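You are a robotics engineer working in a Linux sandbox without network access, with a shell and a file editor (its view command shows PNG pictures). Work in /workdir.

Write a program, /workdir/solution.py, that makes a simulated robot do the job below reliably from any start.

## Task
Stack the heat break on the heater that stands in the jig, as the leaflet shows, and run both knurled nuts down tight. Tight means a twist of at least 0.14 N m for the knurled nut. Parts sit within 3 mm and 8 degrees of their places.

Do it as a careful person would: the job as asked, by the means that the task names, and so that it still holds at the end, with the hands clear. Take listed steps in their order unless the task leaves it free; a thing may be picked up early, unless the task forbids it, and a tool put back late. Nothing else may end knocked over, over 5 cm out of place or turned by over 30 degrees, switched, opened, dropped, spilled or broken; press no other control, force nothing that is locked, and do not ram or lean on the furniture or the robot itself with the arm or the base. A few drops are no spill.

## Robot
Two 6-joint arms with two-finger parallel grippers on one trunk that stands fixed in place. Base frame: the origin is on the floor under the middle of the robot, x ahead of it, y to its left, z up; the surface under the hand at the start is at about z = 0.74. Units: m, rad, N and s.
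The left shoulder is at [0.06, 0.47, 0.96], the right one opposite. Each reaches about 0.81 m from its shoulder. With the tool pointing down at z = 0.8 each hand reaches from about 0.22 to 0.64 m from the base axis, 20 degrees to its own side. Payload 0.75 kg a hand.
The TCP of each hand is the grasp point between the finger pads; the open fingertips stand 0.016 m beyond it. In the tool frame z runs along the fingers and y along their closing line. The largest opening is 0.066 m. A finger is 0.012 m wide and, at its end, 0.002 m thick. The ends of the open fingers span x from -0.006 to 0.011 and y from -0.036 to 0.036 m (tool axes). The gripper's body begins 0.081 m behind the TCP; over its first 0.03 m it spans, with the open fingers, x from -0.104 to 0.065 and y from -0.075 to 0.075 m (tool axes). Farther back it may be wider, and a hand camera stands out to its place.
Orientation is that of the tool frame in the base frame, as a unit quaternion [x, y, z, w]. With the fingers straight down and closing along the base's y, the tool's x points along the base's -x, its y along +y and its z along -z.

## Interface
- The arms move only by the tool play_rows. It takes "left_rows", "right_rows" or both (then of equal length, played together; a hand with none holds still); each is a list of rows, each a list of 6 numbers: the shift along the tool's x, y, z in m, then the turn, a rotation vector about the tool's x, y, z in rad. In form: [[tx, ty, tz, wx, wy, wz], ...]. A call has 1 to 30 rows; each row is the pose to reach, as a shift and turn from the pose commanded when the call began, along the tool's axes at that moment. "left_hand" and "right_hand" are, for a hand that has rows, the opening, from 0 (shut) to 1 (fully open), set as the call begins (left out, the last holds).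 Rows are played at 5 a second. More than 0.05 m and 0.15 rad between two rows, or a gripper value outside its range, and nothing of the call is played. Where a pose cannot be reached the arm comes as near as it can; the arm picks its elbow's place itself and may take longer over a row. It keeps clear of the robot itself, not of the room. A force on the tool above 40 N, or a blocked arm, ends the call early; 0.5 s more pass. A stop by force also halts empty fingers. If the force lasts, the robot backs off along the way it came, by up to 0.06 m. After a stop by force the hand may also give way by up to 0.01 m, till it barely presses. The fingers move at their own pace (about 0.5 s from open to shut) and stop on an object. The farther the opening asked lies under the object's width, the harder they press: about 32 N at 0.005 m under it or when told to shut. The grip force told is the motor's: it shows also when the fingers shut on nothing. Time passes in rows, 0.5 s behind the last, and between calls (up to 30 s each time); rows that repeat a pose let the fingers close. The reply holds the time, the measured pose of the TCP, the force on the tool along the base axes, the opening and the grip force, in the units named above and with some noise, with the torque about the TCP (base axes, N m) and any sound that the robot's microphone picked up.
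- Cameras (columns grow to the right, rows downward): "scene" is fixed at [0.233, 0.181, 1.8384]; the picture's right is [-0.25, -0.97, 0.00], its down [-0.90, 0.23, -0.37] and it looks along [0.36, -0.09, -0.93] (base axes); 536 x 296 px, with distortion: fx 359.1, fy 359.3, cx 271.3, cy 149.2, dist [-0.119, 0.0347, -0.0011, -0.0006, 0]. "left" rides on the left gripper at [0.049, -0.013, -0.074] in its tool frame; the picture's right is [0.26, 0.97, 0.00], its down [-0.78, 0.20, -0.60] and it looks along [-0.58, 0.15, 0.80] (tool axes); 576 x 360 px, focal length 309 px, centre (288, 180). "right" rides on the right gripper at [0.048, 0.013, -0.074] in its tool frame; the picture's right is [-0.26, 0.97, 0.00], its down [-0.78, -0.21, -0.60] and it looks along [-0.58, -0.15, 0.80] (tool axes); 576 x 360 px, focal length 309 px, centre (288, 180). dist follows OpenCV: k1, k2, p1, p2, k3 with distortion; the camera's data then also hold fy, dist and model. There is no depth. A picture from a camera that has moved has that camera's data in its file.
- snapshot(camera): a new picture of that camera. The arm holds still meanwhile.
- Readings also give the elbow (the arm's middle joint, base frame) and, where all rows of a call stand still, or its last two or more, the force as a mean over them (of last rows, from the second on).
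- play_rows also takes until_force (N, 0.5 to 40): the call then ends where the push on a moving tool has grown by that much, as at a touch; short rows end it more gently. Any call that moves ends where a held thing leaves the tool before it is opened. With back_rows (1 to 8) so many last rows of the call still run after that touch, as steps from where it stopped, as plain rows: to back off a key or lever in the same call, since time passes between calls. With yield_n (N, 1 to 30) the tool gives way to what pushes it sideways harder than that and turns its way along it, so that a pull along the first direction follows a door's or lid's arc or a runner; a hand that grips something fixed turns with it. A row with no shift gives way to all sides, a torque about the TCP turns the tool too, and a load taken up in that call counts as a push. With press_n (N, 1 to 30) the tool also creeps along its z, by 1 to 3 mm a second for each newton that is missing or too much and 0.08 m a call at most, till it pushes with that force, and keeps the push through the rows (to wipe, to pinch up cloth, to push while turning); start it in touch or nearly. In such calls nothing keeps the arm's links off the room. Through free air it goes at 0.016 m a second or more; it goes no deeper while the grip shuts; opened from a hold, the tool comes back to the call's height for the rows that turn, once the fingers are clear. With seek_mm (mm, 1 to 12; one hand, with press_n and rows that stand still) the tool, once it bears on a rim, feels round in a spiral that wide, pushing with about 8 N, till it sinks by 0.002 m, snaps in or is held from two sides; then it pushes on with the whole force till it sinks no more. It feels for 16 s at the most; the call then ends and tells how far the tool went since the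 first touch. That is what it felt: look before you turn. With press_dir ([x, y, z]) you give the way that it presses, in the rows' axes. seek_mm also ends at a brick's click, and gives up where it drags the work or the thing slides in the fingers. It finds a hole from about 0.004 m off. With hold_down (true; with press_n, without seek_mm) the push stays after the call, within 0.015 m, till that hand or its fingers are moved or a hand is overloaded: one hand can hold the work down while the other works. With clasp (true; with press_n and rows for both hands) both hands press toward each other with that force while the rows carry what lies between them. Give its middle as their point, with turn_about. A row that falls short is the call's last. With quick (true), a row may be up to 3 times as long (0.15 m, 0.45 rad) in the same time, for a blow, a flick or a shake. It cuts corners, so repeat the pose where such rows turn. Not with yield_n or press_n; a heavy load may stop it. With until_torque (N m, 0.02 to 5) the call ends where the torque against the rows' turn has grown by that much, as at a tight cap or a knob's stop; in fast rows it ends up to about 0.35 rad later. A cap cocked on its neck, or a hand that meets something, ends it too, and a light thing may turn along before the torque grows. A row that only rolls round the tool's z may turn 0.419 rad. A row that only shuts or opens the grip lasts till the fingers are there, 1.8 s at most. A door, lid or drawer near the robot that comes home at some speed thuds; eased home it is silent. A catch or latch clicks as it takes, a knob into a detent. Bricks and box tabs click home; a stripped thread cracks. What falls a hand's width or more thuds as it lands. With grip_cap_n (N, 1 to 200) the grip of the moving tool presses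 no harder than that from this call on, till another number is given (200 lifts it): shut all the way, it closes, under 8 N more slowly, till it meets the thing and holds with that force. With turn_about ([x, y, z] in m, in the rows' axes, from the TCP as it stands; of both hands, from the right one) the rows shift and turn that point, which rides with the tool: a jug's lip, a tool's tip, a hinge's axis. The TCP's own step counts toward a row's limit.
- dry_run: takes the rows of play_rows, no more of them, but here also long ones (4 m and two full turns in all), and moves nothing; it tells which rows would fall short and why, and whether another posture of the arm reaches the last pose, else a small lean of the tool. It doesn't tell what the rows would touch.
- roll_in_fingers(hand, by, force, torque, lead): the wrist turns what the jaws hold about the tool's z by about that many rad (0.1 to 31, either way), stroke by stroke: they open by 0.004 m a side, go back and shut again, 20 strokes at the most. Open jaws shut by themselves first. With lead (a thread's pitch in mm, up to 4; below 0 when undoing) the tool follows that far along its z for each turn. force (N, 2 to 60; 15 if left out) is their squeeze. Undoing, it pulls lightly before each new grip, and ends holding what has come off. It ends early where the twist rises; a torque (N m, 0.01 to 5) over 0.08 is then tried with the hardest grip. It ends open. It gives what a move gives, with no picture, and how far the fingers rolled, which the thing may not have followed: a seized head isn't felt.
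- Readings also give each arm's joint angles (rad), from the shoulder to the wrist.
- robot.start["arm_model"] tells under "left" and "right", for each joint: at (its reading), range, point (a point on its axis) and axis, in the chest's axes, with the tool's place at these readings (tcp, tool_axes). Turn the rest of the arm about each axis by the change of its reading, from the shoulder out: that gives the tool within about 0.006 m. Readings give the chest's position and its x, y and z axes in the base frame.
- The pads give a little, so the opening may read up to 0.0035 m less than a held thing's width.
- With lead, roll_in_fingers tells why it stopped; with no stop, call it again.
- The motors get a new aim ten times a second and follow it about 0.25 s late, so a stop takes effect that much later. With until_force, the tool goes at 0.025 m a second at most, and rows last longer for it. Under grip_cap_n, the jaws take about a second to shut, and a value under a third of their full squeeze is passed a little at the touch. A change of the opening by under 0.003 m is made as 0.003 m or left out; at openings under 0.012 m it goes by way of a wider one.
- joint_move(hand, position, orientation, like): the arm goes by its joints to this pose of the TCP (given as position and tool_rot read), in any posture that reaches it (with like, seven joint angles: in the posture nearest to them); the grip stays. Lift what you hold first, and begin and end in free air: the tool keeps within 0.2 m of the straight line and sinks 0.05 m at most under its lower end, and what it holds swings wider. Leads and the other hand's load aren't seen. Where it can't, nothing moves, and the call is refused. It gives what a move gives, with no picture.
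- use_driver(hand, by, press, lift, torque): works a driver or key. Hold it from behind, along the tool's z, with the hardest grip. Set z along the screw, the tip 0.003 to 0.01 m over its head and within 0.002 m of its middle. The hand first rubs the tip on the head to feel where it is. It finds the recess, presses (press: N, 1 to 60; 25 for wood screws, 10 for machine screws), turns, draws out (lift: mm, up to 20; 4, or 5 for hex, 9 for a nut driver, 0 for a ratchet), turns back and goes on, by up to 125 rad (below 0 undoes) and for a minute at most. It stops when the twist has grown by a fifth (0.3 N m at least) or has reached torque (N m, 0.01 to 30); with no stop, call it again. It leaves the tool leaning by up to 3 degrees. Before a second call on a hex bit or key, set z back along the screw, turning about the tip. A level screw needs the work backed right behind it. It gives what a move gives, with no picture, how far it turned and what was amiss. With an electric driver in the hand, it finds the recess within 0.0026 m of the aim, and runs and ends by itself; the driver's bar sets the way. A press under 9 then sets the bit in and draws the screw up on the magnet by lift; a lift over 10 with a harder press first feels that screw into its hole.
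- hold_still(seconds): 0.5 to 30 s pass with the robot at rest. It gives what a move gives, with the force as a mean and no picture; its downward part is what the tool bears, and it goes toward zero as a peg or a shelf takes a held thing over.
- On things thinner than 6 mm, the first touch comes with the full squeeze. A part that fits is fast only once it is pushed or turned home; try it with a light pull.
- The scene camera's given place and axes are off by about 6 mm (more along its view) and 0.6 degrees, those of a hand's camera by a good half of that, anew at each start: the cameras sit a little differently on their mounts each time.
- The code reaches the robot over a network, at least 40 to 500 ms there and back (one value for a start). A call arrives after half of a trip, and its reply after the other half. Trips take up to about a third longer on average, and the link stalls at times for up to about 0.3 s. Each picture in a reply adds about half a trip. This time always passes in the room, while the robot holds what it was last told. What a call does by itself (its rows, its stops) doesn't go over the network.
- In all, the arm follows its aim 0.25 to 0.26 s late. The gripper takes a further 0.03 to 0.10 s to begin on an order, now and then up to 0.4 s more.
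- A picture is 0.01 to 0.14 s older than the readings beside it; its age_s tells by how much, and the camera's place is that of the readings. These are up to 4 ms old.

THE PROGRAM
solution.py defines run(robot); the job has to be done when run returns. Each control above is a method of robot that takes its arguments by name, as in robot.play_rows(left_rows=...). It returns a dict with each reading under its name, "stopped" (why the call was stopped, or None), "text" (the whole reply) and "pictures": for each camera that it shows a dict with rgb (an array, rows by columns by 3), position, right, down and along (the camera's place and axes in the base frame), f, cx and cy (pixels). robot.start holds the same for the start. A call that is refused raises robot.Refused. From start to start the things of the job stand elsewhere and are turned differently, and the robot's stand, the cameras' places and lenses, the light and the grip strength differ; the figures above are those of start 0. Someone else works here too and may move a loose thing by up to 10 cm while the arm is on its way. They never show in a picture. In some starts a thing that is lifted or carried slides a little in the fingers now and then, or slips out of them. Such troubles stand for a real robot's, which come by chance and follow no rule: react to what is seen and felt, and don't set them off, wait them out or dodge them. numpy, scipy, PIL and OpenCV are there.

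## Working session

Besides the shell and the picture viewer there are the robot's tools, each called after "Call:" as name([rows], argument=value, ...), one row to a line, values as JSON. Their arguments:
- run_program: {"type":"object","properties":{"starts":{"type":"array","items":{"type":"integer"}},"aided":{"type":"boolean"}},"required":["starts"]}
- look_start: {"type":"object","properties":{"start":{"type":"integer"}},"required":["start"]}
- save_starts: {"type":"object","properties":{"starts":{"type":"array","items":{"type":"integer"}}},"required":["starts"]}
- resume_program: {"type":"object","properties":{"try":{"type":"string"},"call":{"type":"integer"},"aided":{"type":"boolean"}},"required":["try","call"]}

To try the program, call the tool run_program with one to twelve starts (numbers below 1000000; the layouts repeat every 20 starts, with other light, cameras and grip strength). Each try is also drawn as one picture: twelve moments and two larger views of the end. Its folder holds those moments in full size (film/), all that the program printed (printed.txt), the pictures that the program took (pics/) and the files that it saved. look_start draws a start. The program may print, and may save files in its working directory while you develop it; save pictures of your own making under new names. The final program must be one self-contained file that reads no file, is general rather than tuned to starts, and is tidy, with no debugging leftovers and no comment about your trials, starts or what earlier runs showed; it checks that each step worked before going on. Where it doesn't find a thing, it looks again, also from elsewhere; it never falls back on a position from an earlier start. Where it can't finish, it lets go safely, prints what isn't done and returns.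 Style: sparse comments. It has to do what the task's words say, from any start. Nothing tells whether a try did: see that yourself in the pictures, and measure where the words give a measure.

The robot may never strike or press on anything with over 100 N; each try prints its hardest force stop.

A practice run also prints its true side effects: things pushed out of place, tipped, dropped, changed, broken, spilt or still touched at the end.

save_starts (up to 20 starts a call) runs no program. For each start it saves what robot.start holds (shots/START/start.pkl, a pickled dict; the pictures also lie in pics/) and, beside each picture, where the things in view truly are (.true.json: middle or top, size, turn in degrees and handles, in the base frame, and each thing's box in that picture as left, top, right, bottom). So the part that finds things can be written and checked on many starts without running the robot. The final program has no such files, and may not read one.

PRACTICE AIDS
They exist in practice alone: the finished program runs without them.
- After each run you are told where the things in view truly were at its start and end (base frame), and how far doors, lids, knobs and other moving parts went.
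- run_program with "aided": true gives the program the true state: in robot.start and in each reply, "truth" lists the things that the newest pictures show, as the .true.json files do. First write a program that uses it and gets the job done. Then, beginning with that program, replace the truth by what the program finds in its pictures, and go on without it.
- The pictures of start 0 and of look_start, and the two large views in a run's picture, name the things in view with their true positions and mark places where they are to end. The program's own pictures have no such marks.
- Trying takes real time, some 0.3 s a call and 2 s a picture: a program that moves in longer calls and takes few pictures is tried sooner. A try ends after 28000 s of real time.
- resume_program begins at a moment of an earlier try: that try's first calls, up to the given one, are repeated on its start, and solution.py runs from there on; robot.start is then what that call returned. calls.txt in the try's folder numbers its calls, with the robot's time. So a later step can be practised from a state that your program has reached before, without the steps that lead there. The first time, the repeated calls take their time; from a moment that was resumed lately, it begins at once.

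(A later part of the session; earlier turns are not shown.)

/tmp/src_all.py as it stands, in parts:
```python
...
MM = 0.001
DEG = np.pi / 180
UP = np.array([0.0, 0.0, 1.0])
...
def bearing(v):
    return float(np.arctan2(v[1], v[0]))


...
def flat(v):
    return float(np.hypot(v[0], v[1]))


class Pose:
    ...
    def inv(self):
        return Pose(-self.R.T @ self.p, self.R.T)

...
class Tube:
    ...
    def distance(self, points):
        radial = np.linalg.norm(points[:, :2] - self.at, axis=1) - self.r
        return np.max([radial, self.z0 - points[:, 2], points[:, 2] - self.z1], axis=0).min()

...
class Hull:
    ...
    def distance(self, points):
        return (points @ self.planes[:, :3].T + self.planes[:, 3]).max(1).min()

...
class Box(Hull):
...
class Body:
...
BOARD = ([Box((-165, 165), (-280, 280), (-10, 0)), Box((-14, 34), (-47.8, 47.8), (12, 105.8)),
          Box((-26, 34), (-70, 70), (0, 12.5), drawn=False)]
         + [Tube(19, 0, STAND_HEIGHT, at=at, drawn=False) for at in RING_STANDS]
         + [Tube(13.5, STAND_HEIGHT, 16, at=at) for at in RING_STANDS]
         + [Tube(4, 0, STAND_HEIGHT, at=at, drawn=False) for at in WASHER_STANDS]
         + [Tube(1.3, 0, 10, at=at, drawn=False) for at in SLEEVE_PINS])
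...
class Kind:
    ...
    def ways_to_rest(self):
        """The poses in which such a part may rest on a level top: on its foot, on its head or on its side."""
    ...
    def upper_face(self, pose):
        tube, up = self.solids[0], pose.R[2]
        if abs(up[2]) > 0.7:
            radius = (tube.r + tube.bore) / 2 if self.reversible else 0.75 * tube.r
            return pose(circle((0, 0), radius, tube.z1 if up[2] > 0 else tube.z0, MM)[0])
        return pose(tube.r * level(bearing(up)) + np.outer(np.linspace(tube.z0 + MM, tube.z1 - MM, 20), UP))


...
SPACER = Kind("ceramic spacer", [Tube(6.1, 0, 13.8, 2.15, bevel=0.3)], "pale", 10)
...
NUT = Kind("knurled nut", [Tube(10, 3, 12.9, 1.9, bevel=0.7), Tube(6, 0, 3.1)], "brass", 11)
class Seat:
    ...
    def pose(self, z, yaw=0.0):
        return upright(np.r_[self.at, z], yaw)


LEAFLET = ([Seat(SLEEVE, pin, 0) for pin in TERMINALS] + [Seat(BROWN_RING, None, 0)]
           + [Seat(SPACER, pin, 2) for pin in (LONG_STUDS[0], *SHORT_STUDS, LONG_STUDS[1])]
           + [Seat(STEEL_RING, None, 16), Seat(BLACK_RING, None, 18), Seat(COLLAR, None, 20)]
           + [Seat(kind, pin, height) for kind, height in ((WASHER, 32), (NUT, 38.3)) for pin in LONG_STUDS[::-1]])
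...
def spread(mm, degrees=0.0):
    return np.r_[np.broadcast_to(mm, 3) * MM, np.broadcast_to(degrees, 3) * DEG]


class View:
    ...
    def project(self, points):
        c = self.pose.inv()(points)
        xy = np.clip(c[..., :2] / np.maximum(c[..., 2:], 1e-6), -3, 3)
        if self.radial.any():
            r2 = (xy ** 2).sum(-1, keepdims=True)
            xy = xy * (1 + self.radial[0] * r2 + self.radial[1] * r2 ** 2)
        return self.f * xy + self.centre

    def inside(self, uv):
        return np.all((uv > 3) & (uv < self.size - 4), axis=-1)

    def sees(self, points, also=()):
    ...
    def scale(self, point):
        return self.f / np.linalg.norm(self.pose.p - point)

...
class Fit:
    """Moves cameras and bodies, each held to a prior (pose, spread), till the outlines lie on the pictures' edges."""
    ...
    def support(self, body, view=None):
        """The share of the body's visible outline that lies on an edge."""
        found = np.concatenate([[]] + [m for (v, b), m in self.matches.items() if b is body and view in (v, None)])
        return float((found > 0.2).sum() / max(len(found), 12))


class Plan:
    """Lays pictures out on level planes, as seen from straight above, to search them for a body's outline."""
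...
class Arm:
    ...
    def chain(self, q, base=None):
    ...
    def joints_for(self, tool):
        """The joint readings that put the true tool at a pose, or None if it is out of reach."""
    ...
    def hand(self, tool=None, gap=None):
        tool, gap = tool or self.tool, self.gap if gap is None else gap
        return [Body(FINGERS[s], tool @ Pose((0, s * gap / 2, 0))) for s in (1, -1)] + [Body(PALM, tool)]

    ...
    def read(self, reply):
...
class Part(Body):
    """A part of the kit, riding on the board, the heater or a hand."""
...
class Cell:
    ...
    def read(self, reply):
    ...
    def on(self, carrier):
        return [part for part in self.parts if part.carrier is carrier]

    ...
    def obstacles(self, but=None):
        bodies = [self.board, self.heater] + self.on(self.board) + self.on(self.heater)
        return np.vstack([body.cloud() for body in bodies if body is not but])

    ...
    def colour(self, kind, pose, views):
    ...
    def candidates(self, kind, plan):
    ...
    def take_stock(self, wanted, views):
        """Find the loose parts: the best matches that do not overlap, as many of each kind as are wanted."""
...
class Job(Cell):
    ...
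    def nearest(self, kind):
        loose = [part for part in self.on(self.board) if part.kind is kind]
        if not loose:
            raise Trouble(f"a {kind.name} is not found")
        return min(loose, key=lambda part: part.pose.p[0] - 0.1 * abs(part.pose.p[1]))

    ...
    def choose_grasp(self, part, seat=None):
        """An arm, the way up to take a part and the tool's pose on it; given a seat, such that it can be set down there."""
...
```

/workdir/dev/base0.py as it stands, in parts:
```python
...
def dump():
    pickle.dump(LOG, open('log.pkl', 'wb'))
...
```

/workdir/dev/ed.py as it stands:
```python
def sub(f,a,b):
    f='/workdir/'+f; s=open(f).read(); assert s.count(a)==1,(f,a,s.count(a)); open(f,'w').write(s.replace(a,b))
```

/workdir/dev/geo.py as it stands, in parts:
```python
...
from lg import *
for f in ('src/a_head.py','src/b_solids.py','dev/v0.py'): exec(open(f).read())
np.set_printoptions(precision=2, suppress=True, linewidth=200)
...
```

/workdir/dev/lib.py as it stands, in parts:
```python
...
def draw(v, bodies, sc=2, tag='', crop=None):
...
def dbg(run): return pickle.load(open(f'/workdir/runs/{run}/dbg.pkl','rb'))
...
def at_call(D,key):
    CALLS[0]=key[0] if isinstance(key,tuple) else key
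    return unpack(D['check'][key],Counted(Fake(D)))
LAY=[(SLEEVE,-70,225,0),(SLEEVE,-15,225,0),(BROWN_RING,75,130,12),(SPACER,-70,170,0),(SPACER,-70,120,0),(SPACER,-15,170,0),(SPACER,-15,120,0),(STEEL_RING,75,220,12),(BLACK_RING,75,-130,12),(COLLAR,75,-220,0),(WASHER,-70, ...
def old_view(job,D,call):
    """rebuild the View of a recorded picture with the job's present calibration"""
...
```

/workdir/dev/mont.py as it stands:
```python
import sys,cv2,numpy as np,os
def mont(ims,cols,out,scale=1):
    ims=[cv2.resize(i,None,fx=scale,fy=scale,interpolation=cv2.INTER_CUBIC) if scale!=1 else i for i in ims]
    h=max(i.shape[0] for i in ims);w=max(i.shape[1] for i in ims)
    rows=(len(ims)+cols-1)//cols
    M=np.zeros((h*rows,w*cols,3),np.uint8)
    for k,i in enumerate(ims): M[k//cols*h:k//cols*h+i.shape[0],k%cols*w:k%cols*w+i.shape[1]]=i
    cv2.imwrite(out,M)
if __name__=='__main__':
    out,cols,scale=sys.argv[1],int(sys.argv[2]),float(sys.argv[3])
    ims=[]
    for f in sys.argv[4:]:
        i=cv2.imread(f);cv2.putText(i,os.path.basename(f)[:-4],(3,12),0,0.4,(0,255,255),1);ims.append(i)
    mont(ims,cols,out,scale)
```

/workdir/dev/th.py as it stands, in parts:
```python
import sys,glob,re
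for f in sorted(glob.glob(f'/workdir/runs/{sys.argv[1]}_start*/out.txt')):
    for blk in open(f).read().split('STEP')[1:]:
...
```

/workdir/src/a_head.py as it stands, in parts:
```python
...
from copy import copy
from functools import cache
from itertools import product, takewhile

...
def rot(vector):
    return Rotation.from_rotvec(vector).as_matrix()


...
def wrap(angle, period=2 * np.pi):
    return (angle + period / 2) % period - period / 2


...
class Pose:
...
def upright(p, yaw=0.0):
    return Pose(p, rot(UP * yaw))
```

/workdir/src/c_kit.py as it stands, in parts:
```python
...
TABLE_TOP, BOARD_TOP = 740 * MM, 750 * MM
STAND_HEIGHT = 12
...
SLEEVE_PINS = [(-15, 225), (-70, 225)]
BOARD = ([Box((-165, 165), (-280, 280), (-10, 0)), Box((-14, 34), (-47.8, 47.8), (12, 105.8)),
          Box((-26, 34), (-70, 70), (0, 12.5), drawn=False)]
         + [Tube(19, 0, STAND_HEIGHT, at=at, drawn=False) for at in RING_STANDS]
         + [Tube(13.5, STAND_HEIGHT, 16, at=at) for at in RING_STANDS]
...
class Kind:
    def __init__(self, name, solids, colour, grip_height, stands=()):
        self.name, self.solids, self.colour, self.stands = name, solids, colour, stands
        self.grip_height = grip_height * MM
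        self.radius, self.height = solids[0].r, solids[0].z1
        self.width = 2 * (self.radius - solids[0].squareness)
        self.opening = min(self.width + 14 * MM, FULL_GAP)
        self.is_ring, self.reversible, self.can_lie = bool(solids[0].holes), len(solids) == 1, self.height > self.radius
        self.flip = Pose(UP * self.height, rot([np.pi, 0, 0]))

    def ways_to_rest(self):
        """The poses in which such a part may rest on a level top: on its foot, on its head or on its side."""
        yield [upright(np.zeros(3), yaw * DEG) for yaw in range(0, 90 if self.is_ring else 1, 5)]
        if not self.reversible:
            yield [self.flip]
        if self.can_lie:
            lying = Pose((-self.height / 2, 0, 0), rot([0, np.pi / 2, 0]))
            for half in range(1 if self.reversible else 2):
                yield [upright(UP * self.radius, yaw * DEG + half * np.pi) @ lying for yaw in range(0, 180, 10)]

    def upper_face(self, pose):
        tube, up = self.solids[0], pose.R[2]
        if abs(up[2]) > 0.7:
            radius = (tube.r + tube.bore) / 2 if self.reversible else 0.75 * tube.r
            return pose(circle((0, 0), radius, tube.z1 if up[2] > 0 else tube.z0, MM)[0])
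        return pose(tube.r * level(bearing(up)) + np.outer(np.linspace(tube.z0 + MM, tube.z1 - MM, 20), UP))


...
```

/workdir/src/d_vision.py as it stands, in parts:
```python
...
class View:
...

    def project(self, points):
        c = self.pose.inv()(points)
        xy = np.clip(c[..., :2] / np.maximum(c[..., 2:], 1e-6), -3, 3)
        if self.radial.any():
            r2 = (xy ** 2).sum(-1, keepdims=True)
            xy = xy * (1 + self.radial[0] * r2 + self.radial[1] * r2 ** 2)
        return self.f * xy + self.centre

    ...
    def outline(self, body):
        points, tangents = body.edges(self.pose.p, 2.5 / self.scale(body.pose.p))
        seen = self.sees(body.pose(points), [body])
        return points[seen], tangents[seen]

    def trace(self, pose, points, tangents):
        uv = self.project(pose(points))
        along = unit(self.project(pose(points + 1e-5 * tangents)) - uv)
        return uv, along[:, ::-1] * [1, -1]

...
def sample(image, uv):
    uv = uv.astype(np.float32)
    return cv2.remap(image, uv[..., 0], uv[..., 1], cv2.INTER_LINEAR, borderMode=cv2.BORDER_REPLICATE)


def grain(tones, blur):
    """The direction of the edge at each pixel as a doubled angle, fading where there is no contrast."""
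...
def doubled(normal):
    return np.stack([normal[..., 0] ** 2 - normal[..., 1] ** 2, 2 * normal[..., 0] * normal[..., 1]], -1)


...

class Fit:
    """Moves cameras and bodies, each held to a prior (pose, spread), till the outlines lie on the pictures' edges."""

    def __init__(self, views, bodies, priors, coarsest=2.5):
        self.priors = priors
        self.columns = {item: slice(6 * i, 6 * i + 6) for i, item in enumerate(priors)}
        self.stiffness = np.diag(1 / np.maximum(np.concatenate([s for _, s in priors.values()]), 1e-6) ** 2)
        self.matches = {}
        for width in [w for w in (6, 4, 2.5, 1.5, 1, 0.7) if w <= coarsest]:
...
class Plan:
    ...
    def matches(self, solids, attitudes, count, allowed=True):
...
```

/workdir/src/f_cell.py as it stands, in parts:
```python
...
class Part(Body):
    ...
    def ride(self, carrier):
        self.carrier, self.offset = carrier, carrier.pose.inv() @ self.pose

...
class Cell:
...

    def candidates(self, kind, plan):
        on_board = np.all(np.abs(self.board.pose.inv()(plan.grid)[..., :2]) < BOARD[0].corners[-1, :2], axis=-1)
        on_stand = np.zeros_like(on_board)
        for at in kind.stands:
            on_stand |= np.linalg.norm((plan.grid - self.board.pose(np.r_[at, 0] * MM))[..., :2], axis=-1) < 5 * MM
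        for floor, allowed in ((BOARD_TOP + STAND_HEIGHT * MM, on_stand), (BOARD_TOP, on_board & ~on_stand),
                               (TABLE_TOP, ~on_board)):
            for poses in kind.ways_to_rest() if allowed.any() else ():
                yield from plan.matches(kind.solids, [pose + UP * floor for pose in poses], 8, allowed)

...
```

View /workdir/pics/m.png

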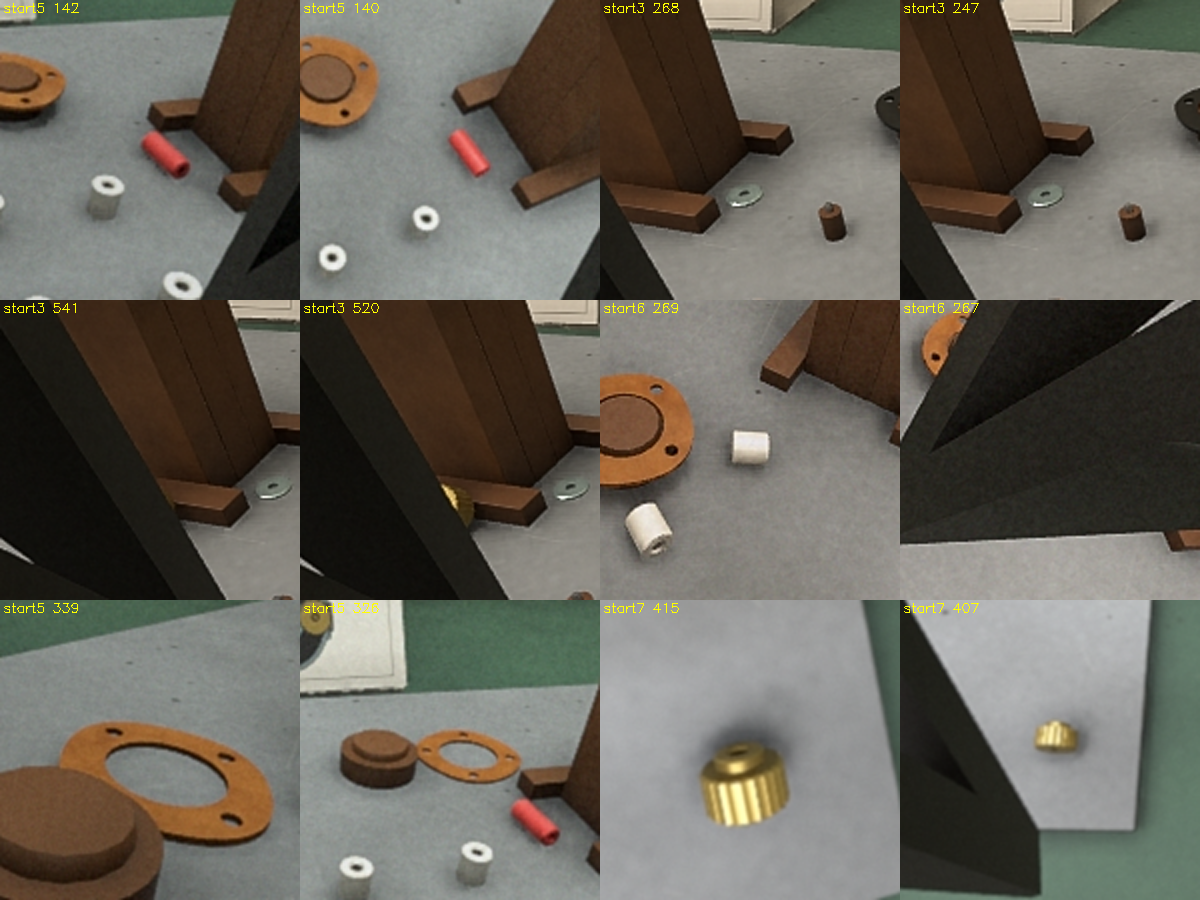

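```bash
cd /workdir && sed -n '/^STEP 335/,/^PRINT 345/p' runs/022_start5/out.txt | cut -c1-200; sed -n '/^STEP 230/,/^PRINT 235/p' runs/022_start6/out.txt | cut -c1-200; grep -n "dropped\|take_stock\|STEP" runs/022_start7/out.txt | tail -22 | sed "s/('\(red\|washer\|ceramic\|black\|steel\|brown\)[^)]*),\? \?//g" | cut -c1-200; cat > dev/jig.py <<'E'
exec(open('/workdir/dev/lib.py').read())
D=dbg('022_start6'); job=at_call(D,280); ims=[]; V=[]
for c in sorted(D['pics']):
    if 236<c<=280: v=old_view(job,D,c); V.append(v); print(c,v.camera,(job.board.pose.inv()(v.pose.p)/MM).round())
for x0 in (-26,22,28,34):
  b=Body([Box((x0,x0+12),(-70,70),(0,12.5))],job.board.pose)
  for v in V: v.bodies=[Body(BOARD[:2]+[Box((-14,34),(-47.8,47.8),(0,13))],job.board.pose)]
  f=Fit(V,[b],{b:(b.pose,spread((3,.1,1),0))},4); print(x0,f.support(b),(job.board.pose.inv()@b.pose).p/MM)
b=Body([Box((x0,x0+12),(-70,70),(0,12.5)) for x0 in (-26,34)],job.board.pose)
for v in V:
    if v.inside(v.project(b.pose.p)): ims.append(draw(v,[b],2,v.call,150))
mont(ims[:8],4,'/workdir/pics/m.png')
E
python3 dev/jig.py
```

```text
STEP 335 fill 2 brown fibre ring t 774.50 real 774
  335 choose_grasp left tilt 48.00 head -68.86
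  338 sight_part 0.99 d [-0.3 0. 0.7 -0. -0. -0.1] T -0.3 -0.6 -0.8 y-18.0 t180
  335 pick gap 65.60
PRINT 345 Trying again: the left hand does not get to its place.
STEP 230 fill 2 ceramic spacer t 642.20 real 684
  230 choose_grasp left tilt 56.00 head -41.07
  234 sight_part 0.47 d [-0.8 -0.2 -0.3 -0. -0. -4.4] T -0.8 -3.7 0.2 y-59.0 t90
  230 pick gap 66.00
PRINT 235 Trying again: the ceramic spacer is not where it was.
12:STEP 83 fill 0 washer t 235.70 real 259
22:  120 take_stock found 14 of 14 [('knurled', -15, -185, 7, 0), ('knurled', -70, -185, 7, 0), ]
23:STEP 120 fill 0 washer t 322.00 real 407
43:dropped washer [-27.67 -23.62 106.46]
44:  193 take_stock found 13 of 13 [('knurled', -15, -185, 7, 0), ('knurled', -70, -185, 7, 0), ]
45:STEP 193 fill 1 washer t 513.10 real 668
65:dropped knurled nut [-54.66 -39.8 113.52]
66:  258 take_stock found 12 of 12 [('knurled', -15, -185, 7, 0), ('knurled', -77, -16, 6, 180), ]
67:STEP 258 fill 2 knurled nut t 675.10 real 913
76:  295 take_stock found 11 of 12 [('knurled', -15, -185, 7, 0), ]
77:STEP 295 fill 2 knurled nut t 767.00 real 1035
90:  347 take_stock found 10 of 11 []
91:STEP 347 fill 3 knurled nut t 901.10 real 1171
93:  368 take_stock found 10 of 11 []
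94:STEP 368 fill 3 knurled nut t 957.20 real 1227
96:  411 take_stock found 11 of 11 [('knurled', -124, -240, 10, 90)]
97:STEP 411 fill 3 knurled nut t 1065.50 real 1321
111:  483 take_stock found 11 of 11 [('knurled', 188, -117, -4, 0), ]
112:STEP 483 fill 3 knurled nut t 1248.50 real 1509
115:  532 take_stock found 11 of 11 [('knurled', 189, -117, -3, 0), ]
116:STEP 532 fill 3 knurled nut t 1387.10 real 1619
119:  559 take_stock found 11 of 11 [('knurled', 188, -117, -3, 0), ]
243 left [-246.  192.  358.]
245 left [-165.  111.  290.]
247 left [-90. 245. 276.]
249 left [-180.  242.  156.]
252 right [-248. -183.  362.]
254 right [-161. -105.  293.]
256 right [ -94. -240.  277.]
258 right [-186. -232.  157.]
261 left [-231.   87.  277.]
263 left [-298.  228.  313.]
265 left [-196.  331.  313.]
267 left [-88. 300. 305.]
269 left [-25. 255. 206.]
272 right [-232.  -77.  276.]
274 right [-300. -217.  315.]
276 right [-199. -323.  315.]
278 right [ -91. -295.  306.]
280 right [ -31. -251.  209.]
-26 0.5721784776902887 [-2.09  0.02 -0.77]
22 0.3972602739726027 [-0.36  0.   -1.66]
28 0.5950920245398773 [ 7.1  -0.1  -1.42]
34 0.592814371257485 [ 1.15 -0.03 -1.47]
```

View /workdir/pics/m.png

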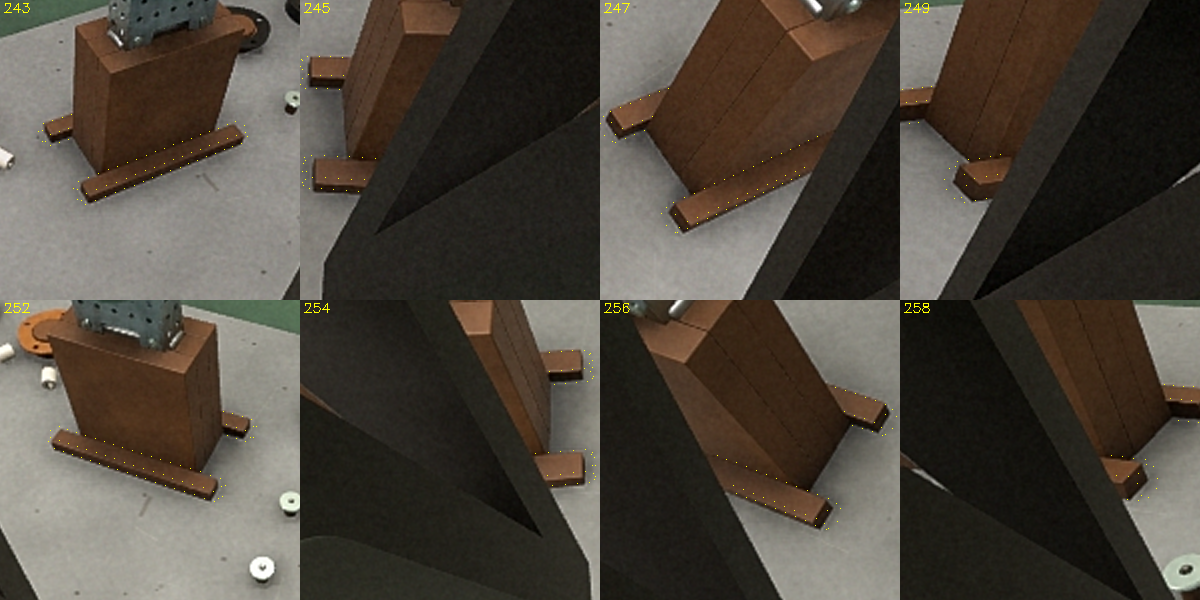

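```bash
cd /workdir && cat > dev/jig.py <<'E'
exec(open('/workdir/dev/lib.py').read())
D=dbg('022_start6'); job=at_call(D,280); V=[old_view(job,D,c) for c in sorted(D['pics']) if 236<c<=280]
for v in V: v.bodies=[Body(BOARD[:2]+[Box((-14,34),(-47.8,47.8),(0,13))],job.board.pose)]
R=[]
for w,l,h in product((12,13,14),(64,65,66,67,68),(9,10,11)):
  b=Body([Box((x0,x0+w),(-l,l),(0,h)) for x0 in (-14-w,34)],job.board.pose)
  R.append((Fit(V,[b],{b:(b.pose,spread(.3,0))},.7).support(b),w,l,h))
print(sorted(R)[-4:])
E
python3 dev/jig.py
cat > dev/cases.py <<'E'
# collects distinct take_stock situations of the given runs into /tmp/cases/*.pkl
exec(open('/workdir/dev/lib.py').read())
import os,re
os.makedirs('/tmp/cases',exist_ok=True)
for f in sorted(glob.glob(f'/workdir/runs/{sys.argv[1]}')):
    run=os.path.basename(f); D=dbg(run); seen={}
    for m in re.finditer(r'(\d+) take_stock',open(f+'/out.txt').read()):
        n=int(m[1])
        if n not in D['check']: continue
        calls=[c for c in sorted(D['pics']) if c<=n and D['pics'][c]['camera']!='scene']; sides=''.join(D['pics'][c]['camera'][0] for c in calls)
        g=re.search(r'(l{4}r{4})?l{4,}r{4,}$',sides)
        if not g: continue
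        k=len(g[0]); k=8 if sides.endswith('lrrrr') else k
        T=[]
        for c in calls[-k:]:
            for x in D['truth'].get(c,[]):
                if x['centre'][2]<.78 and not any(y['name']==x['name'] and np.linalg.norm(np.subtract(x['centre'],y['centre']))<.004 for y in T): T.append(x)
        key=(k,str(sorted((x['centre'] for x in T if any(w in x['name'] for w in('ring','collar','spacer','sleeve','washer','knurled'))))))
        if key in seen: continue
        seen[key]=1
        pickle.dump(dict(check={n:D['check'][n]},pics={c:D['pics'][c] for c in calls[-k:]},truth={},T=T,n=n),open(f'/tmp/cases/{run}_{n:04d}.pkl','wb'))
E
python3 dev/cases.py '022_*'; ls /tmp/cases | wc -l
cat > dev/stock.py <<'E'
exec(open('/workdir/dev/lib.py').read())
import multiprocessing as mp
cv2.setNumThreads(1)
def load(f):
    D=pickle.load(open(f,'rb')); job=at_call(D,D['n']); job.board.solids=BOARD; job.parts=[p for p in job.parts if p.carrier is not job.board]
    return D,job,[old_view(job,D,c) for c in sorted(D['pics'])]
def one(f):
    D,job,V=load(f); KINDS=list(dict.fromkeys(s.kind for s in LEAFLET))
    T=[(k,x) for k in KINDS for x in D['T'] if k.name.split()[0] in x['name'] and k.name.split()[-1] in x['name']]
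    Fit.__init__=_fit; t=time.time(); job.take_stock([k for k,x in T],V); t=time.time()-t; out=[]; P=job.on(job.board); used=set()
    for k,x in T:
        c=np.array(x['centre'])-[.544,-.008,.75]; ps=[p for p in P if p.kind is k]
        home=any(kk is k and flat(np.array(at)*MM-c)<.002 for kk,*at in LAY) and x['tilt']<3
        p=min(ps,key=lambda p:np.linalg.norm(job.board.pose.inv()(p.middle)-c),default=None); e=p and (job.board.pose.inv()(p.middle)-c)/MM
        if p is None or np.linalg.norm(e)>10: out.append(f"MISS {k.name} {(c/MM).round()} t{x['tilt']}"); continue
        used.add(p); lean=p.pose.lean/DEG; dl=min(abs(lean-x['tilt']),abs(180-lean-x['tilt']) if k.reversible else 999)
        bad=np.linalg.norm(e)>2 or dl>5
        if bad or (not home and len(sys.argv)>2): out.append(f"{'BAD' if bad else 'ok'} {k.name.split()[0]} {(c/MM).round()} e{e.round(1)} t{x['tilt']}/{lean:.0f}")
    out+=[f'FALSE {p.kind.name} {(job.board.pose.inv()(p.middle)/MM).round()}' for p in P if p not in used]
    return f[11:-4],len(V),round(t),' | '.join(' '.join(o.split()) for o in out)
if __name__=='__main__':
    for r in mp.Pool(2).imap(one,sorted(sum((glob.glob(f'/tmp/cases/{a}.pkl') for a in sys.argv[1].split(',')),[]))):
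        if r[3]: print(*r,flush=True)
E
time python3 dev/stock.py '*'
```

```text
[(0.9410898379970545, 14, 66, 10), (0.9533132530120482, 14, 65, 10), (0.9601769911504425, 14, 66, 9), (0.9625187406296851, 14, 65, 9)]
51
022_start0_0078 8 16 MISS brown fibre ring [55. 72. 7.] t14
022_start0_0142 18 21 MISS brown fibre ring [55. 72. 7.] t14
022_start0_0283 8 19 MISS brown fibre ring [55. 72. 7.] t14 | MISS steel backing ring [ 68. 167. 9.] t18
022_start0_0347 18 27 MISS brown fibre ring [55. 72. 7.] t14 | MISS steel backing ring [ 68. 167. 9.] t18
022_start0_0489 8 22 MISS brown fibre ring [55. 72. 7.] t14 | MISS steel backing ring [ 68. 167. 9.] t18 | MISS black fibre ring [ 70. -116. 13.] t25
022_start0_0553 18 26 MISS brown fibre ring [55. 72. 7.] t14 | MISS steel backing ring [ 68. 167. 9.] t18 | MISS black fibre ring [ 70. -116. 13.] t25
022_start0_0693 8 18 MISS brown fibre ring [55. 72. 7.] t14 | MISS steel backing ring [ 68. 167. 9.] t18 | MISS black fibre ring [ 70. -116. 13.] t25
022_start0_0745 8 16 MISS brown fibre ring [55. 72. 7.] t14 | MISS steel backing ring [ 68. 167. 9.] t18 | MISS black fibre ring [ 70. -116. 13.] t25
022_start0_0794 18 23 MISS brown fibre ring [55. 72. 7.] t14 | MISS steel backing ring [ 68. 167. 9.] t18 | MISS black fibre ring [ 70. -116. 13.] t25
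022_start1_0412 8 12 MISS ceramic spacer [-70. 31. 6.] t90
022_start3_0453 8 15 MISS knurled nut [-36. -33. 11.] t135
022_start3_0520 8 15 MISS knurled nut [-36. -33. 11.] t135
022_start3_0584 18 24 MISS knurled nut [-36. -33. 11.] t135
022_start4_0143 8 10 MISS steel backing ring [ 55. 134. 12.] t23
022_start4_0207 18 15 MISS steel backing ring [ 55. 134. 12.] t23
022_start4_0349 8 12 MISS steel backing ring [ 55. 134. 12.] t23 | MISS black fibre ring [ 72. -77. 6.] t169
022_start4_0413 18 17 MISS steel backing ring [ 55. 134. 12.] t23 | MISS black fibre ring [ 72. -77. 6.] t169
022_start4_0553 8 12 MISS steel backing ring [ 55. 134. 12.] t23 | MISS black fibre ring [ 72. -77. 6.] t169
022_start4_0586 8 12 MISS steel backing ring [ 55. 134. 12.] t23 | MISS black fibre ring [ 72. -77. 6.] t169
022_start6_0083 8 11 MISS ceramic spacer [ 32. 105. 6.] t90 | FALSE ceramic spacer [-158. 210. 6.]
022_start6_0143 8 11 MISS ceramic spacer [-48. 179. 6.] t90 | MISS ceramic spacer [ 32. 105. 6.] t90
022_start6_0209 8 11 MISS ceramic spacer [ 43. 157. 6.] t90 | MISS ceramic spacer [ 32. 105. 6.] t90
022_start6_0280 18 18 MISS ceramic spacer [ 43. 157. 6.] t90 | MISS ceramic spacer [ 32. 105. 6.] t90
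022_start7_0295 8 16 MISS knurled nut [-121. -240. 9.] t90
022_start7_0347 8 16 MISS knurled nut [-121. -240. 9.] t90
022_start7_0411 18 25 MISS knurled nut [-121. -240. 9.] t90
real	5m54.136s
user	10m52.623s
sys	0m46.682s
```

```bash
cd /workdir && cat > dev/why.py <<'E'
exec(open('/workdir/dev/stock.py').read().split("if __name__")[0]); ims=[]
for f,kind,at in [('022_start1_0412',SPACER,(-70,31)),('022_start6_0083',SPACER,(32,105)),('022_start6_0143',SPACER,(-48,179)),('022_start6_0280',SPACER,(43,157)),('022_start6_0280',SPACER,(32,105)),('022_start7_0295',NUT,(-121,-240)),('022_start7_0411',NUT,(-121,-240))]:
    D,job,V=load(f'/tmp/cases/{f}.pkl'); c=job.board.pose(np.r_[at,0]*MM); plan=Plan(V,job.board.pose.p-(0.04,0,0),(0.29,0.44),MM)
    def tr(pose):
        near=sorted(V,key=lambda v:-v.scale(pose.p)*v.sees(kind.upper_face(pose)).mean())[:4]; part=Part(kind,pose,job.board)
        fit=Fit(near,[part],{part:(pose,spread((2,2,0.15),(0.2,0.2,8)))}); return round(fit.support(part),2),round(bearing(part.pose.R[:,2])/DEG),round(part.pose.lean/DEG),job.colour(kind,pose,near),part,near,fit
    C=list(job.candidates(kind,plan)); print(f,[(i,*tr(p)[:4]) for i,p in enumerate(C) if flat(p(UP*kind.height/2)-c)<.008])
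    R=sorted((tr(p+c) for ps in list(kind.ways_to_rest())[-2+kind.reversible:] for p in ps[::2]),key=lambda r:-r[0]); print('   ',[r[:4] for r in R[:4]],[round(R[0][6].support(R[0][4],v),2) for v in R[0][5]])
    ims+=[draw(v,[R[0][4]],3,v.call,50) for v in R[0][5]]
mont(ims,8,'/workdir/pics/m.png')
E
python3 dev/why.py
```

```text
022_start1_0412 [(5, 0.4, 106, 0, 'pale'), (9, 0.54, -9, 90, 'pale')]
    [(0.81, 77, 90, 'pale'), (0.78, 86, 90, 'pale'), (0.77, 76, 90, 'pale'), (0.74, 95, 90, 'pale')] [0.77, 0.86, 0.0, 0.0]
022_start6_0083 [(8, 0.62, 136, 90, 'pale')]
    [(0.87, 31, 90, 'pale'), (0.84, 35, 90, 'pale'), (0.81, 38, 90, 'pale'), (0.69, 62, 90, 'pale')] [0.74, 0.95, 0.92, 0.87]
022_start6_0143 [(3, 0.43, -104, 0, 'pale'), (8, 0.51, 19, 90, 'pale')]
    [(0.85, 104, 90, 'pale'), (0.84, 103, 90, 'pale'), (0.84, 103, 90, 'pale'), (0.69, 123, 90, 'pale')] [0.82, 0.76, 0.95, 0.88]
022_start6_0280 [(10, 0.57, 62, 90, 'pale')]
    [(0.89, 150, 90, 'pale'), (0.88, 153, 90, 'pale'), (0.73, -21, 90, 'pale'), (0.7, 143, 90, 'pale')] [0.85, 0.98, 0.85, 0.88]
022_start6_0280 [(8, 0.57, 132, 90, 'pale')]
    [(0.92, 29, 90, 'pale'), (0.92, 31, 90, 'pale'), (0.91, 30, 90, 'pale'), (0.87, 34, 90, 'pale')] [0.96, 0.81, 0.93, 0.97]
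022_start7_0295 [(1, 0.59, 155, 0, 'brass'), (9, 0.5, -115, 180, 'brass')]
    [(0.78, -179, 90, 'brass'), (0.77, -179, 90, 'brass'), (0.76, -180, 90, 'brass'), (0.58, 123, 90, 'brass')] [0.84, 0.85, 0.67, 0.76]
022_start7_0411 [(0, 0.55, 168, 0, 'brass'), (8, 0.5, -133, 180, 'brass')]
    [(0.79, -179, 90, 'brass'), (0.79, -179, 90, 'brass'), (0.77, 180, 90, 'brass'), (0.54, -117, 90, 'brass')] [0.85, 0.82, 0.72, 0.77]
```

View /workdir/pics/m.png

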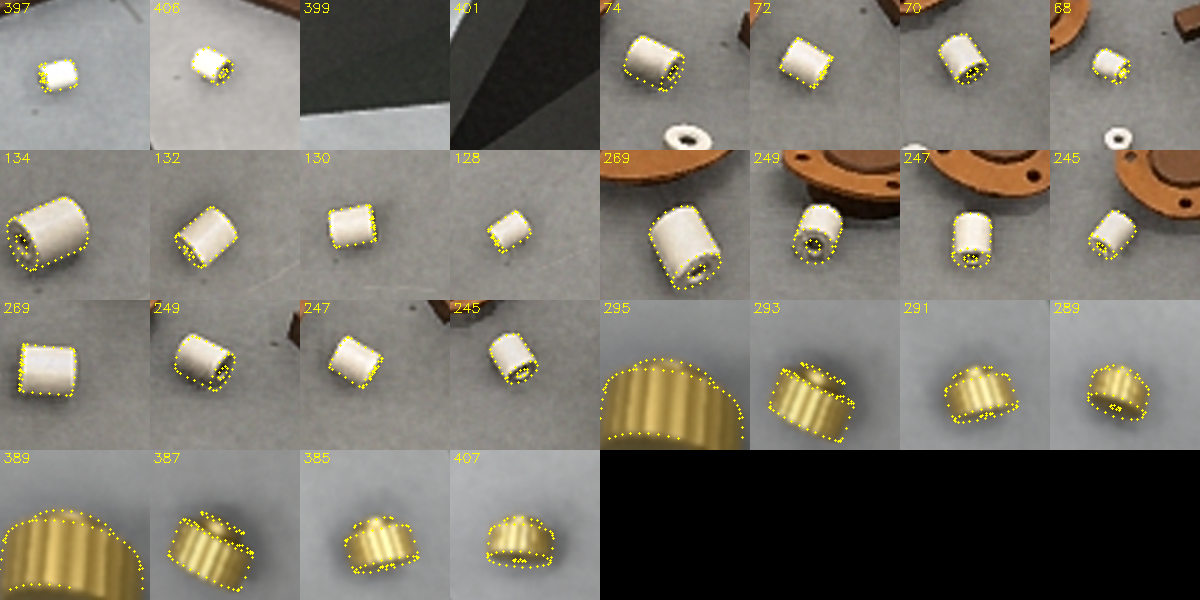

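```bash
cd /workdir && sed -n '338,346p' runs/022_start5/calls.txt | cut -c1-260; cat dev/cover.py; python3 - <<'E'
exec(open('/workdir/dev/lib.py').read())
D=dbg('022_start5'); job=at_call(D,335); seat=job.seats[0]; part=job.nearest(seat.kind); arm,flip,grasp=job.choose_grasp(part,seat); tool=part.pose@flip@grasp
print(arm.joints_for(tool),arm.chain(arm.joints_for(tool))[0].p*1000,[b.distance(job.obstacles(part)[job.obstacles(part)[:,2]>.7505])/MM for b in arm.hand(tool,.066)])
E
```

```text
338 801.2 s play_rows
339 801.3 s snapshot
340 803.5 s play_rows
341 805.1 s play_rows
342 806.5 s play_rows
343 807.8 s play_rows
344 809.2 s play_rows
345 810.5 s play_rows
346 813.3 s play_rows
exec(open('/workdir/dev/lib.py').read())
D=dbg('021_start26'); ks=[k for k in D['check'] if not isinstance(k,tuple)]
job=at_call(D,ks[1]); rng=np.random.default_rng(0)
for kind,way in eval(sys.argv[1]):
    seat=next(s for s in LEAFLET if s.kind is kind); bad=[];n=0;t=time.time(); job.seats=[seat]; hops=[]
    job=at_call(D,ks[LEAFLET.index(seat)+1]); job.seats=[seat]
    while n<int(sys.argv[2]):
        at=np.r_[rng.uniform(-150,120),rng.uniform(-250,250),0]*MM; yaw=rng.uniform(0,360)
        p=Part(kind,job.board.pose@upright(at,yaw*DEG)@list(kind.ways_to_rest())[way][0],job.board)
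        c=p.cloud(); c[:,2]=np.maximum(c[:,2],.752)
        if min(b.distance(c) for b in [job.board]+job.parts)<0.5*MM or p.distance(job.obstacles()[job.obstacles()[:,2]>.7505]*[1,1,0]+[0,0,.751])<0: continue
        n+=1
        try:
            if job.choose_grasp(p,seat): hops.append(0); continue
            w=job.choose_grasp(p)
            if not w: raise Trouble('x')
            p.carrier,p.offset=w[0],w[2].inv(); t1=time.time(); T=job.choose_parking(p); hops.append('%d/%ds'%((T@p.offset).lean/DEG,time.time()-t1))
        except Trouble as e: bad.append((*(at[:2]/MM).round().astype(int).tolist(),round(yaw),str(e)[:1]))
    print(kind.name,way,len(bad),'of',n,bad,*hops,'time',round((time.time()-t)/n,1))
[ 0.47  1.17  0.82  0.9   0.69 -1.36] [623.79  72.85 767.63] [np.float64(8.023830969886454), np.float64(1.2362335069398336), np.float64(7.400228793833604)]
```

```bash
cd /workdir && cp -r src /tmp/src_022 && python3 - <<'E'
import sys,re; sys.path.insert(0,'dev')
from ed import sub
def between(f,a,b,new):
    s=open(f).read(); i=s.index(a); j=s.index(b,i) if b else len(s); open(f,'w').write(s[:i]+new+s[j:])
sub('src/c_kit.py','''BOARD = ([Box((-165, 165), (-280, 280), (-10, 0)), Box((-14, 34), (-47.8, 47.8), (12, 105.8)),
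          Box((-26, 34), (-70, 70), (0, 12.5), drawn=False)]
''','''BOARD = ([Box((-165, 165), (-280, 280), (-10, 0)), Box((-14, 34), (-47.8, 47.8), (0, 105.8))]
         + [Box(foot, (-65.5, 65.5), (0, 9.5), drawn=False) for foot in ((-28, -13), (33, 48))]
''')
between('src/c_kit.py','    def ways_to_rest','    def upper_face','''    def ways_to_lie(self):
        """Poses in which such a part lies or leans on a level top, with its middle over the origin."""
        leans = np.arange(22.5, 91 if self.reversible else 181, 22.5) if self.can_lie else np.arange(10, 41, 10)
        for lean, heading in product(leans * DEG, np.arange(0, 360, 20) * DEG):
            middle = self.radius * np.sin(lean) + self.height / 2 * abs(np.cos(lean))
            yield upright(UP * middle, heading) @ Pose(R=rot([0, lean, 0])) @ Pose(-UP * self.height / 2)

''')
sub('src/c_kit.py','''rot([np.pi, 0, 0]))
''','''rot([np.pi, 0, 0]))
        self.spins = [Pose(R=rot(UP * yaw * DEG)) for yaw in range(0, 90 if self.is_ring else 1, 5)]
''')
sub('src/a_head.py','import cache\n','import cache, cached_property\n')
sub('src/d_vision.py','''    def project(self, points):''','''    @cached_property
    def field(self):
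        return cv2.copyMakeBorder(grain(self.tones, 1.5)[1:-1, 1:-1], 1, 1, 1, 1, cv2.BORDER_CONSTANT)

    def project(self, points):''')
sub('src/d_vision.py','''class Fit:''','''def best_poses(views, solids, poses, reach):
    """The poses, each shifted sideways to where its outline lies best on the pictures' edges, the best first."""
    span, ranking = np.linspace(-reach, reach, 17), []
    shifts = np.array(list(product(span, span, [0])))
    for pose in poses:
        scores, count = np.zeros(len(shifts)), 20
        for view in views:
            uv, normal = view.trace(pose, *view.outline(Body(solids, pose)))
            if len(uv):
                moves = view.project(pose.p + shifts) - view.project(pose.p)
                scores += (sample(view.field, uv + moves[:, None]) * doubled(normal)).sum((1, 2))
                count += len(uv)
        ranking.append((scores.max() / count, pose + shifts[scores.argmax()]))
    return [pose for _, pose in sorted(ranking, key=lambda entry: -entry[0])]


class Fit:''')
between('src/f_cell.py','    def candidates',None,'''    def upright_matches(self, kind, plan, count, stands=()):
        on_board = np.all(np.abs(self.board.pose.inv()(plan.grid)[..., :2]) < BOARD[0].corners[-1, :2], axis=-1)
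        on_stand, vacant = np.zeros_like(on_board), self.vacant(kind, plan.grid)
        for at in stands:
            on_stand |= np.linalg.norm((plan.grid - self.board.pose(np.r_[at, 0] * MM))[..., :2], axis=-1) < 5 * MM
        for floor, allowed in ((BOARD_TOP + STAND_HEIGHT * MM, on_stand), (BOARD_TOP, on_board & ~on_stand),
                               (TABLE_TOP, ~on_board)):
            if allowed.any():
                for pose in plan.matches(kind.solids, [spin + UP * floor for spin in kind.spins], count, allowed & vacant):
                    yield pose, sorted(plan.views, key=lambda v: -v.scale(pose.p) * v.sees(kind.upper_face(pose)).mean())[:4]

    def standing(self, kind, plan):
        return self.upright_matches(kind, plan, 8, kind.stands)

    def fallen(self, kind, plan):
        for place, views in self.upright_matches(kind, plan, 6):
            poses = [pose + place.p for pose in kind.ways_to_lie()]
            for pose in best_poses(views, kind.solids, poses, (kind.radius + kind.height) / 2)[:3]:
                yield best_poses(views, kind.solids, [pose @ spin for spin in kind.spins], 3 * MM)[0], views

    def vacant(self, kind, points):
        room = [np.linalg.norm((points - part.middle)[..., :2], axis=-1) / (part.kind.radius + min(part.kind.radius, kind.radius))
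                for part in self.on(self.board)]
        return np.all(np.greater(room, 0.8), axis=0)

    def take_stock(self, wanted, views):
        """Find the loose parts: the best matches that do not overlap, as many of each kind as are wanted."""
        for view in views:
            view.bodies = [body for body in view.bodies if body not in self.on(self.board)]
        self.parts = [part for part in self.parts if part.carrier is not self.board]
        plan, missing = Plan(views, self.board.pose.p - (0.04, 0, 0), (0.29, 0.44), MM), list(wanted)
        for search in (self.standing, self.fallen):
            found = []
            for kind in dict.fromkeys(missing):
                for pose, near in search(kind, plan):
                    if self.colour(kind, pose, near) == kind.colour:
                        part, slack = Part(kind, pose, self.board), 0.2 if abs(wrap(pose.lean, np.pi / 2)) < DEG else 6
                        fit = Fit(near, [part], {part: (pose, spread((2, 2, 0.75 * slack), (slack, slack, 8)))})
                        found.append((fit.support(part) - 0.01 * slack, part))
                    if search == self.standing and sum(part.kind is kind and support > 0.8 for support, part in found) == missing.count(kind):
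                        break
            for support, part in sorted(found, key=lambda match: -match[0]):
                if support > 0.68 and part.kind in missing and self.vacant(part.kind, part.middle):
                    missing.remove(part.kind)
                    part.ride(self.board)
                    self.parts.append(part)
                    part.sup = support
''')
sub('dev/stock.py',"t{x['tilt']}/{lean:.0f}\")","t{x['tilt']}/{lean:.0f} {p.sup:.2f}\")")
sub('dev/stock.py',"/MM).round()}' for p in P if","/MM).round()} {p.sup:.2f}' for p in P if")
E
cd /tmp/cases && rm 022_start0_{0142,0283,0347,0693,0745,0794}.pkl 022_start4_{0143,0207,0553,0586}.pkl 022_start3_0520.pkl; cd /workdir; time python3 dev/stock.py '022_start0*,022_start4*,022_start6*,022_start7_0295' v
```

```text
022_start0_0078 8 30 ok brown [55. 72. 7.] e[ 0.7 -0.2 0.7] t14/14 0.91
022_start0_0489 8 76 ok brown [55. 72. 7.] e[ 0.4 -0.2 0.8] t14/14 0.90 | ok steel [ 68. 167. 9.] e[0.3 0.1 0.9] t18/17 0.88 | ok black [ 70. -116. 13.] e[-0. 0.4 0.7] t25/25 0.86
022_start0_0553 18 87 ok brown [55. 72. 7.] e[-0. -0. 1.2] t14/14 0.88 | ok steel [ 68. 167. 9.] e[-0.4 0.3 1.4] t18/17 0.88 | ok black [ 70. -116. 13.] e[-0.3 0.1 0.7] t25/25 0.84
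022_start4_0075 8 11 ok brown [88. 75. 1.] e[ 0.1 -0.7 0.4] t180/0 0.99
022_start4_0349 8 51 ok steel [ 55. 134. 12.] e[0.4 0.3 0.7] t23/23 0.94 | ok black [ 72. -77. 6.] e[-0.9 -0.6 0.9] t169/11 0.83
022_start4_0413 18 64 ok steel [ 55. 134. 12.] e[-0.2 0.3 1.1] t23/23 0.94 | ok black [ 72. -77. 6.] e[-0.9 -0.4 0.8] t169/11 0.82
022_start6_0083 8 14 MISS ceramic spacer [ 32. 105. 6.] t90 | FALSE ceramic spacer [194. 359. 0.] 0.82
022_start6_0143 8 15 ok ceramic [-48. 179. 6.] e[ 0.6 -0.2 0.2] t90/90 0.87 | MISS ceramic spacer [ 32. 105. 6.] t90 | FALSE ceramic spacer [195. 354. 0.] 0.86
022_start6_0209 8 15 MISS ceramic spacer [ 43. 157. 6.] t90 | MISS ceramic spacer [ 32. 105. 6.] t90 | FALSE ceramic spacer [194. 355. 0.] 0.85 | FALSE ceramic spacer [-158. 229. 6.] 0.75
022_start6_0280 18 21 MISS ceramic spacer [ 43. 157. 6.] t90 | ok ceramic [ 32. 105. 6.] e[-0.5 0.4 0.2] t90/90 0.91 | FALSE ceramic spacer [191. 194. -0.] 0.76
022_start7_0295 8 22 MISS knurled nut [-121. -240. 9.] t90
real	3m24.646s
user	6m33.017s
sys	0m11.098s
```

```bash
cd /workdir && cat >> dev/ed.py <<'E'
def between(f,a,b,new):
    f='/workdir/'+f; s=open(f).read(); i=s.index(a); j=s.index(b,i) if b else len(s); open(f,'w').write(s[:i]+new+s[j:])
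E
python3 - <<'E'
import sys,re; sys.path.insert(0,'dev')
from ed import *
between('src/f_cell.py','    def upright_matches','    def vacant','''    def places(self, kind, plan, attitudes, stands=()):
        """The likeliest poses for a part on the stands, the board and the table, each with the pictures that show it best."""
        on_board = np.all(np.abs(self.board.pose.inv()(plan.grid)[..., :2]) < BOARD[0].corners[-1, :2], axis=-1)
        on_stand, vacant = np.zeros_like(on_board), self.vacant(kind, plan.grid)
        for at in stands:
            on_stand |= np.linalg.norm((plan.grid - self.board.pose(np.r_[at, 0] * MM))[..., :2], axis=-1) < 5 * MM
        for floor, allowed in ((BOARD_TOP + STAND_HEIGHT * MM, on_stand), (BOARD_TOP, on_board & ~on_stand),
                               (TABLE_TOP, ~on_board)):
            if allowed.any():
                for pose in plan.matches(kind.solids, [attitude + UP * floor for attitude in attitudes], 8, allowed & vacant):
                    face = kind.upper_face(pose)
                    yield pose, floor, sorted(plan.views, key=lambda view: -view.scale(pose.p) * view.sees(face).mean())[:4]

    def standing(self, kind, plan):
        for pose, _, views in self.places(kind, plan, kind.spins, kind.stands):
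            yield pose, views

    def fallen(self, kind, plan):
        attitudes = list(kind.ways_to_lie())
        for match, floor, views in self.places(kind, plan, kind.spins + attitudes):
            poses = [attitude + np.r_[match(UP * kind.height / 2)[:2], floor] for attitude in attitudes]
            for pose in best_poses(views, kind.solids, poses, (kind.radius + kind.height) / 2)[:3]:
                yield best_poses(views, kind.solids, [pose @ spin for spin in kind.spins], 3 * MM)[0], views

''')
sub('src/f_cell.py',"                        found.append((fit.support(part) - 0.01 * slack, part))\n","                        found.append((fit.support(part) - 0.01 * slack, part)); part.near=near; ALL.append((search.__name__,found[-1]))\n")
E
cat > dev/why.py <<'E'
exec(open('/workdir/dev/stock.py').read().split("if __name__")[0]); ALL=[]
def agree(p):
    s=[(sample(v.field,uv[None])[0]*doubled(n)).sum(1) for v in p.near for uv,n in [v.trace(p.pose,*v.outline(p))] if len(uv)]
    return np.concatenate(s).sum()/(20+len(np.concatenate(s))) if s else 0
def two(f):
    ALL.clear(); r=one(f); T=pickle.load(open(f,'rb'))['T']; o={}
    for name,(s,p) in ALL:
        e=min(np.linalg.norm(p.carrier.pose.inv()(p.middle)+[.544,-.008,.75]-x['centre']) for x in T if p.kind.name.split()[0] in x['name'] and p.kind.name.split()[-1] in x['name'])
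        o.setdefault((name,bool(e<.005)),[]).append((round(s,2),round(float(agree(p)),2),round(p.pose.lean/DEG),p.kind.name[:3]))
    return r[0],r[2],'stand',min([x[1:] for x in o['standing',True] if x[0]>.68]),max([x[1:] for x in o.get(('standing',False),[(0,0)])]),'true',sorted(o.get(('fallen',True),[]))[::-1][:6],'false',sorted(o.get(('fallen',False),[]))[::-1][:2],max(o.get(('fallen',False),[(0,0)]),key=lambda x:x[1])
for r in mp.Pool(2).imap(two,sorted(sum((glob.glob(f'/tmp/cases/{a}.pkl') for a in sys.argv[1].split(',')),[]))): print(*[str(x).replace("'",'').replace('0.','.').replace(', ',' ') for x in r],flush=True)
E
time python3 dev/why.py '022_start0_0489,022_start4_0349,022_start6*,022_start7_0295,022_start7_0258,022_start3_0584,022_start1_0412,022_start1_0138'
```

```text
022_start0_0489 121 stand (.48 0 cer) (.48 0 bro) true [(.9 .72 14 bro) (.9 .72 14 bro) (.9 .72 14 bro) (.88 .68 17 ste) (.88 .67 17 ste) (.88 .67 17 ste)] false [(.94 .73 40 ste) (.94 .69 39 ste)] (.94 .73 40 ste)
022_start1_0138 24 stand (.51 0 cer) (0,) true [(.93 .58 90 red) (.91 .58 90 red) (.79 .48 74 red)] false [] (0 0)
022_start1_0412 41 stand (.5 0 cer) (.29 0 cer) true [(.93 .59 90 red) (.92 .58 90 red) (.81 .48 72 red) (.63 .38 68 cer) (.5 .3 25 cer) (.46 .34 24 cer)] false [(.91 .51 58 cer) (.78 .43 56 cer)] (.91 .51 58 cer)
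022_start3_0584 61 stand (.47 0 was) (0,) true [(.65 .48 154 knu) (.6 .46 157 knu) (.57 .49 162 knu)] false [] (0 0)
022_start4_0349 89 stand (.51 0 cer) (.51 0 bla) true [(.94 .86 23 ste) (.94 .86 23 ste) (.94 .86 23 ste) (.83 .54 11 bla) (.83 .54 11 bla) (.63 .51 9 bla)] false [(.94 .76 42 ste) (.93 .73 40 ste)] (.91 .78 41 ste)
022_start6_0083 27 stand (.53 0 cer) (.27 0 cer) true [(.73 .39 68 cer) (.57 .41 39 cer) (.52 .39 38 cer)] false [(.85 .38 44 cer) (.73 .27 44 cer)] (.39 .4 44 cer)
022_start6_0143 28 stand (.53 0 cer) (.27 0 cer) true [(.87 .4 90 cer) (.84 .39 90 cer) (.79 .41 79 cer) (.78 .41 69 cer) (.53 .41 39 cer) (.52 .43 41 cer)] false [(.75 .31 43 cer) (.75 .18 44 cer)] (.42 .41 42 cer)
022_start6_0209 26 stand (.62 0 bla) (.29 0 cer) true [(.73 .41 69 cer) (.57 .42 41 cer) (.57 .4 44 cer)] false [(.85 .35 47 cer) (.82 .33 45 cer)] (.6 .45 33 cer)
022_start6_0280 38 stand (.63 0 bla) (.25 0 cer) true [(.92 .39 90 cer) (.91 .39 90 cer) (.61 .45 25 cer) (.59 .44 25 cer) (.57 .38 44 cer)] false [(.73 .39 46 cer) (.72 .27 49 cer)] (.55 .44 33 cer)
022_start7_0258 7 stand (.51 0 cer) (0,) true [] false [] (0 0)
022_start7_0295 41 stand (.5 0 cer) (0,) true [(.47 .56 164 knu) (.47 .55 162 knu) (.41 .51 159 knu)] false [] (0 0)
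real	4m21.909s
user	8m9.192s
sys	0m16.664s
```

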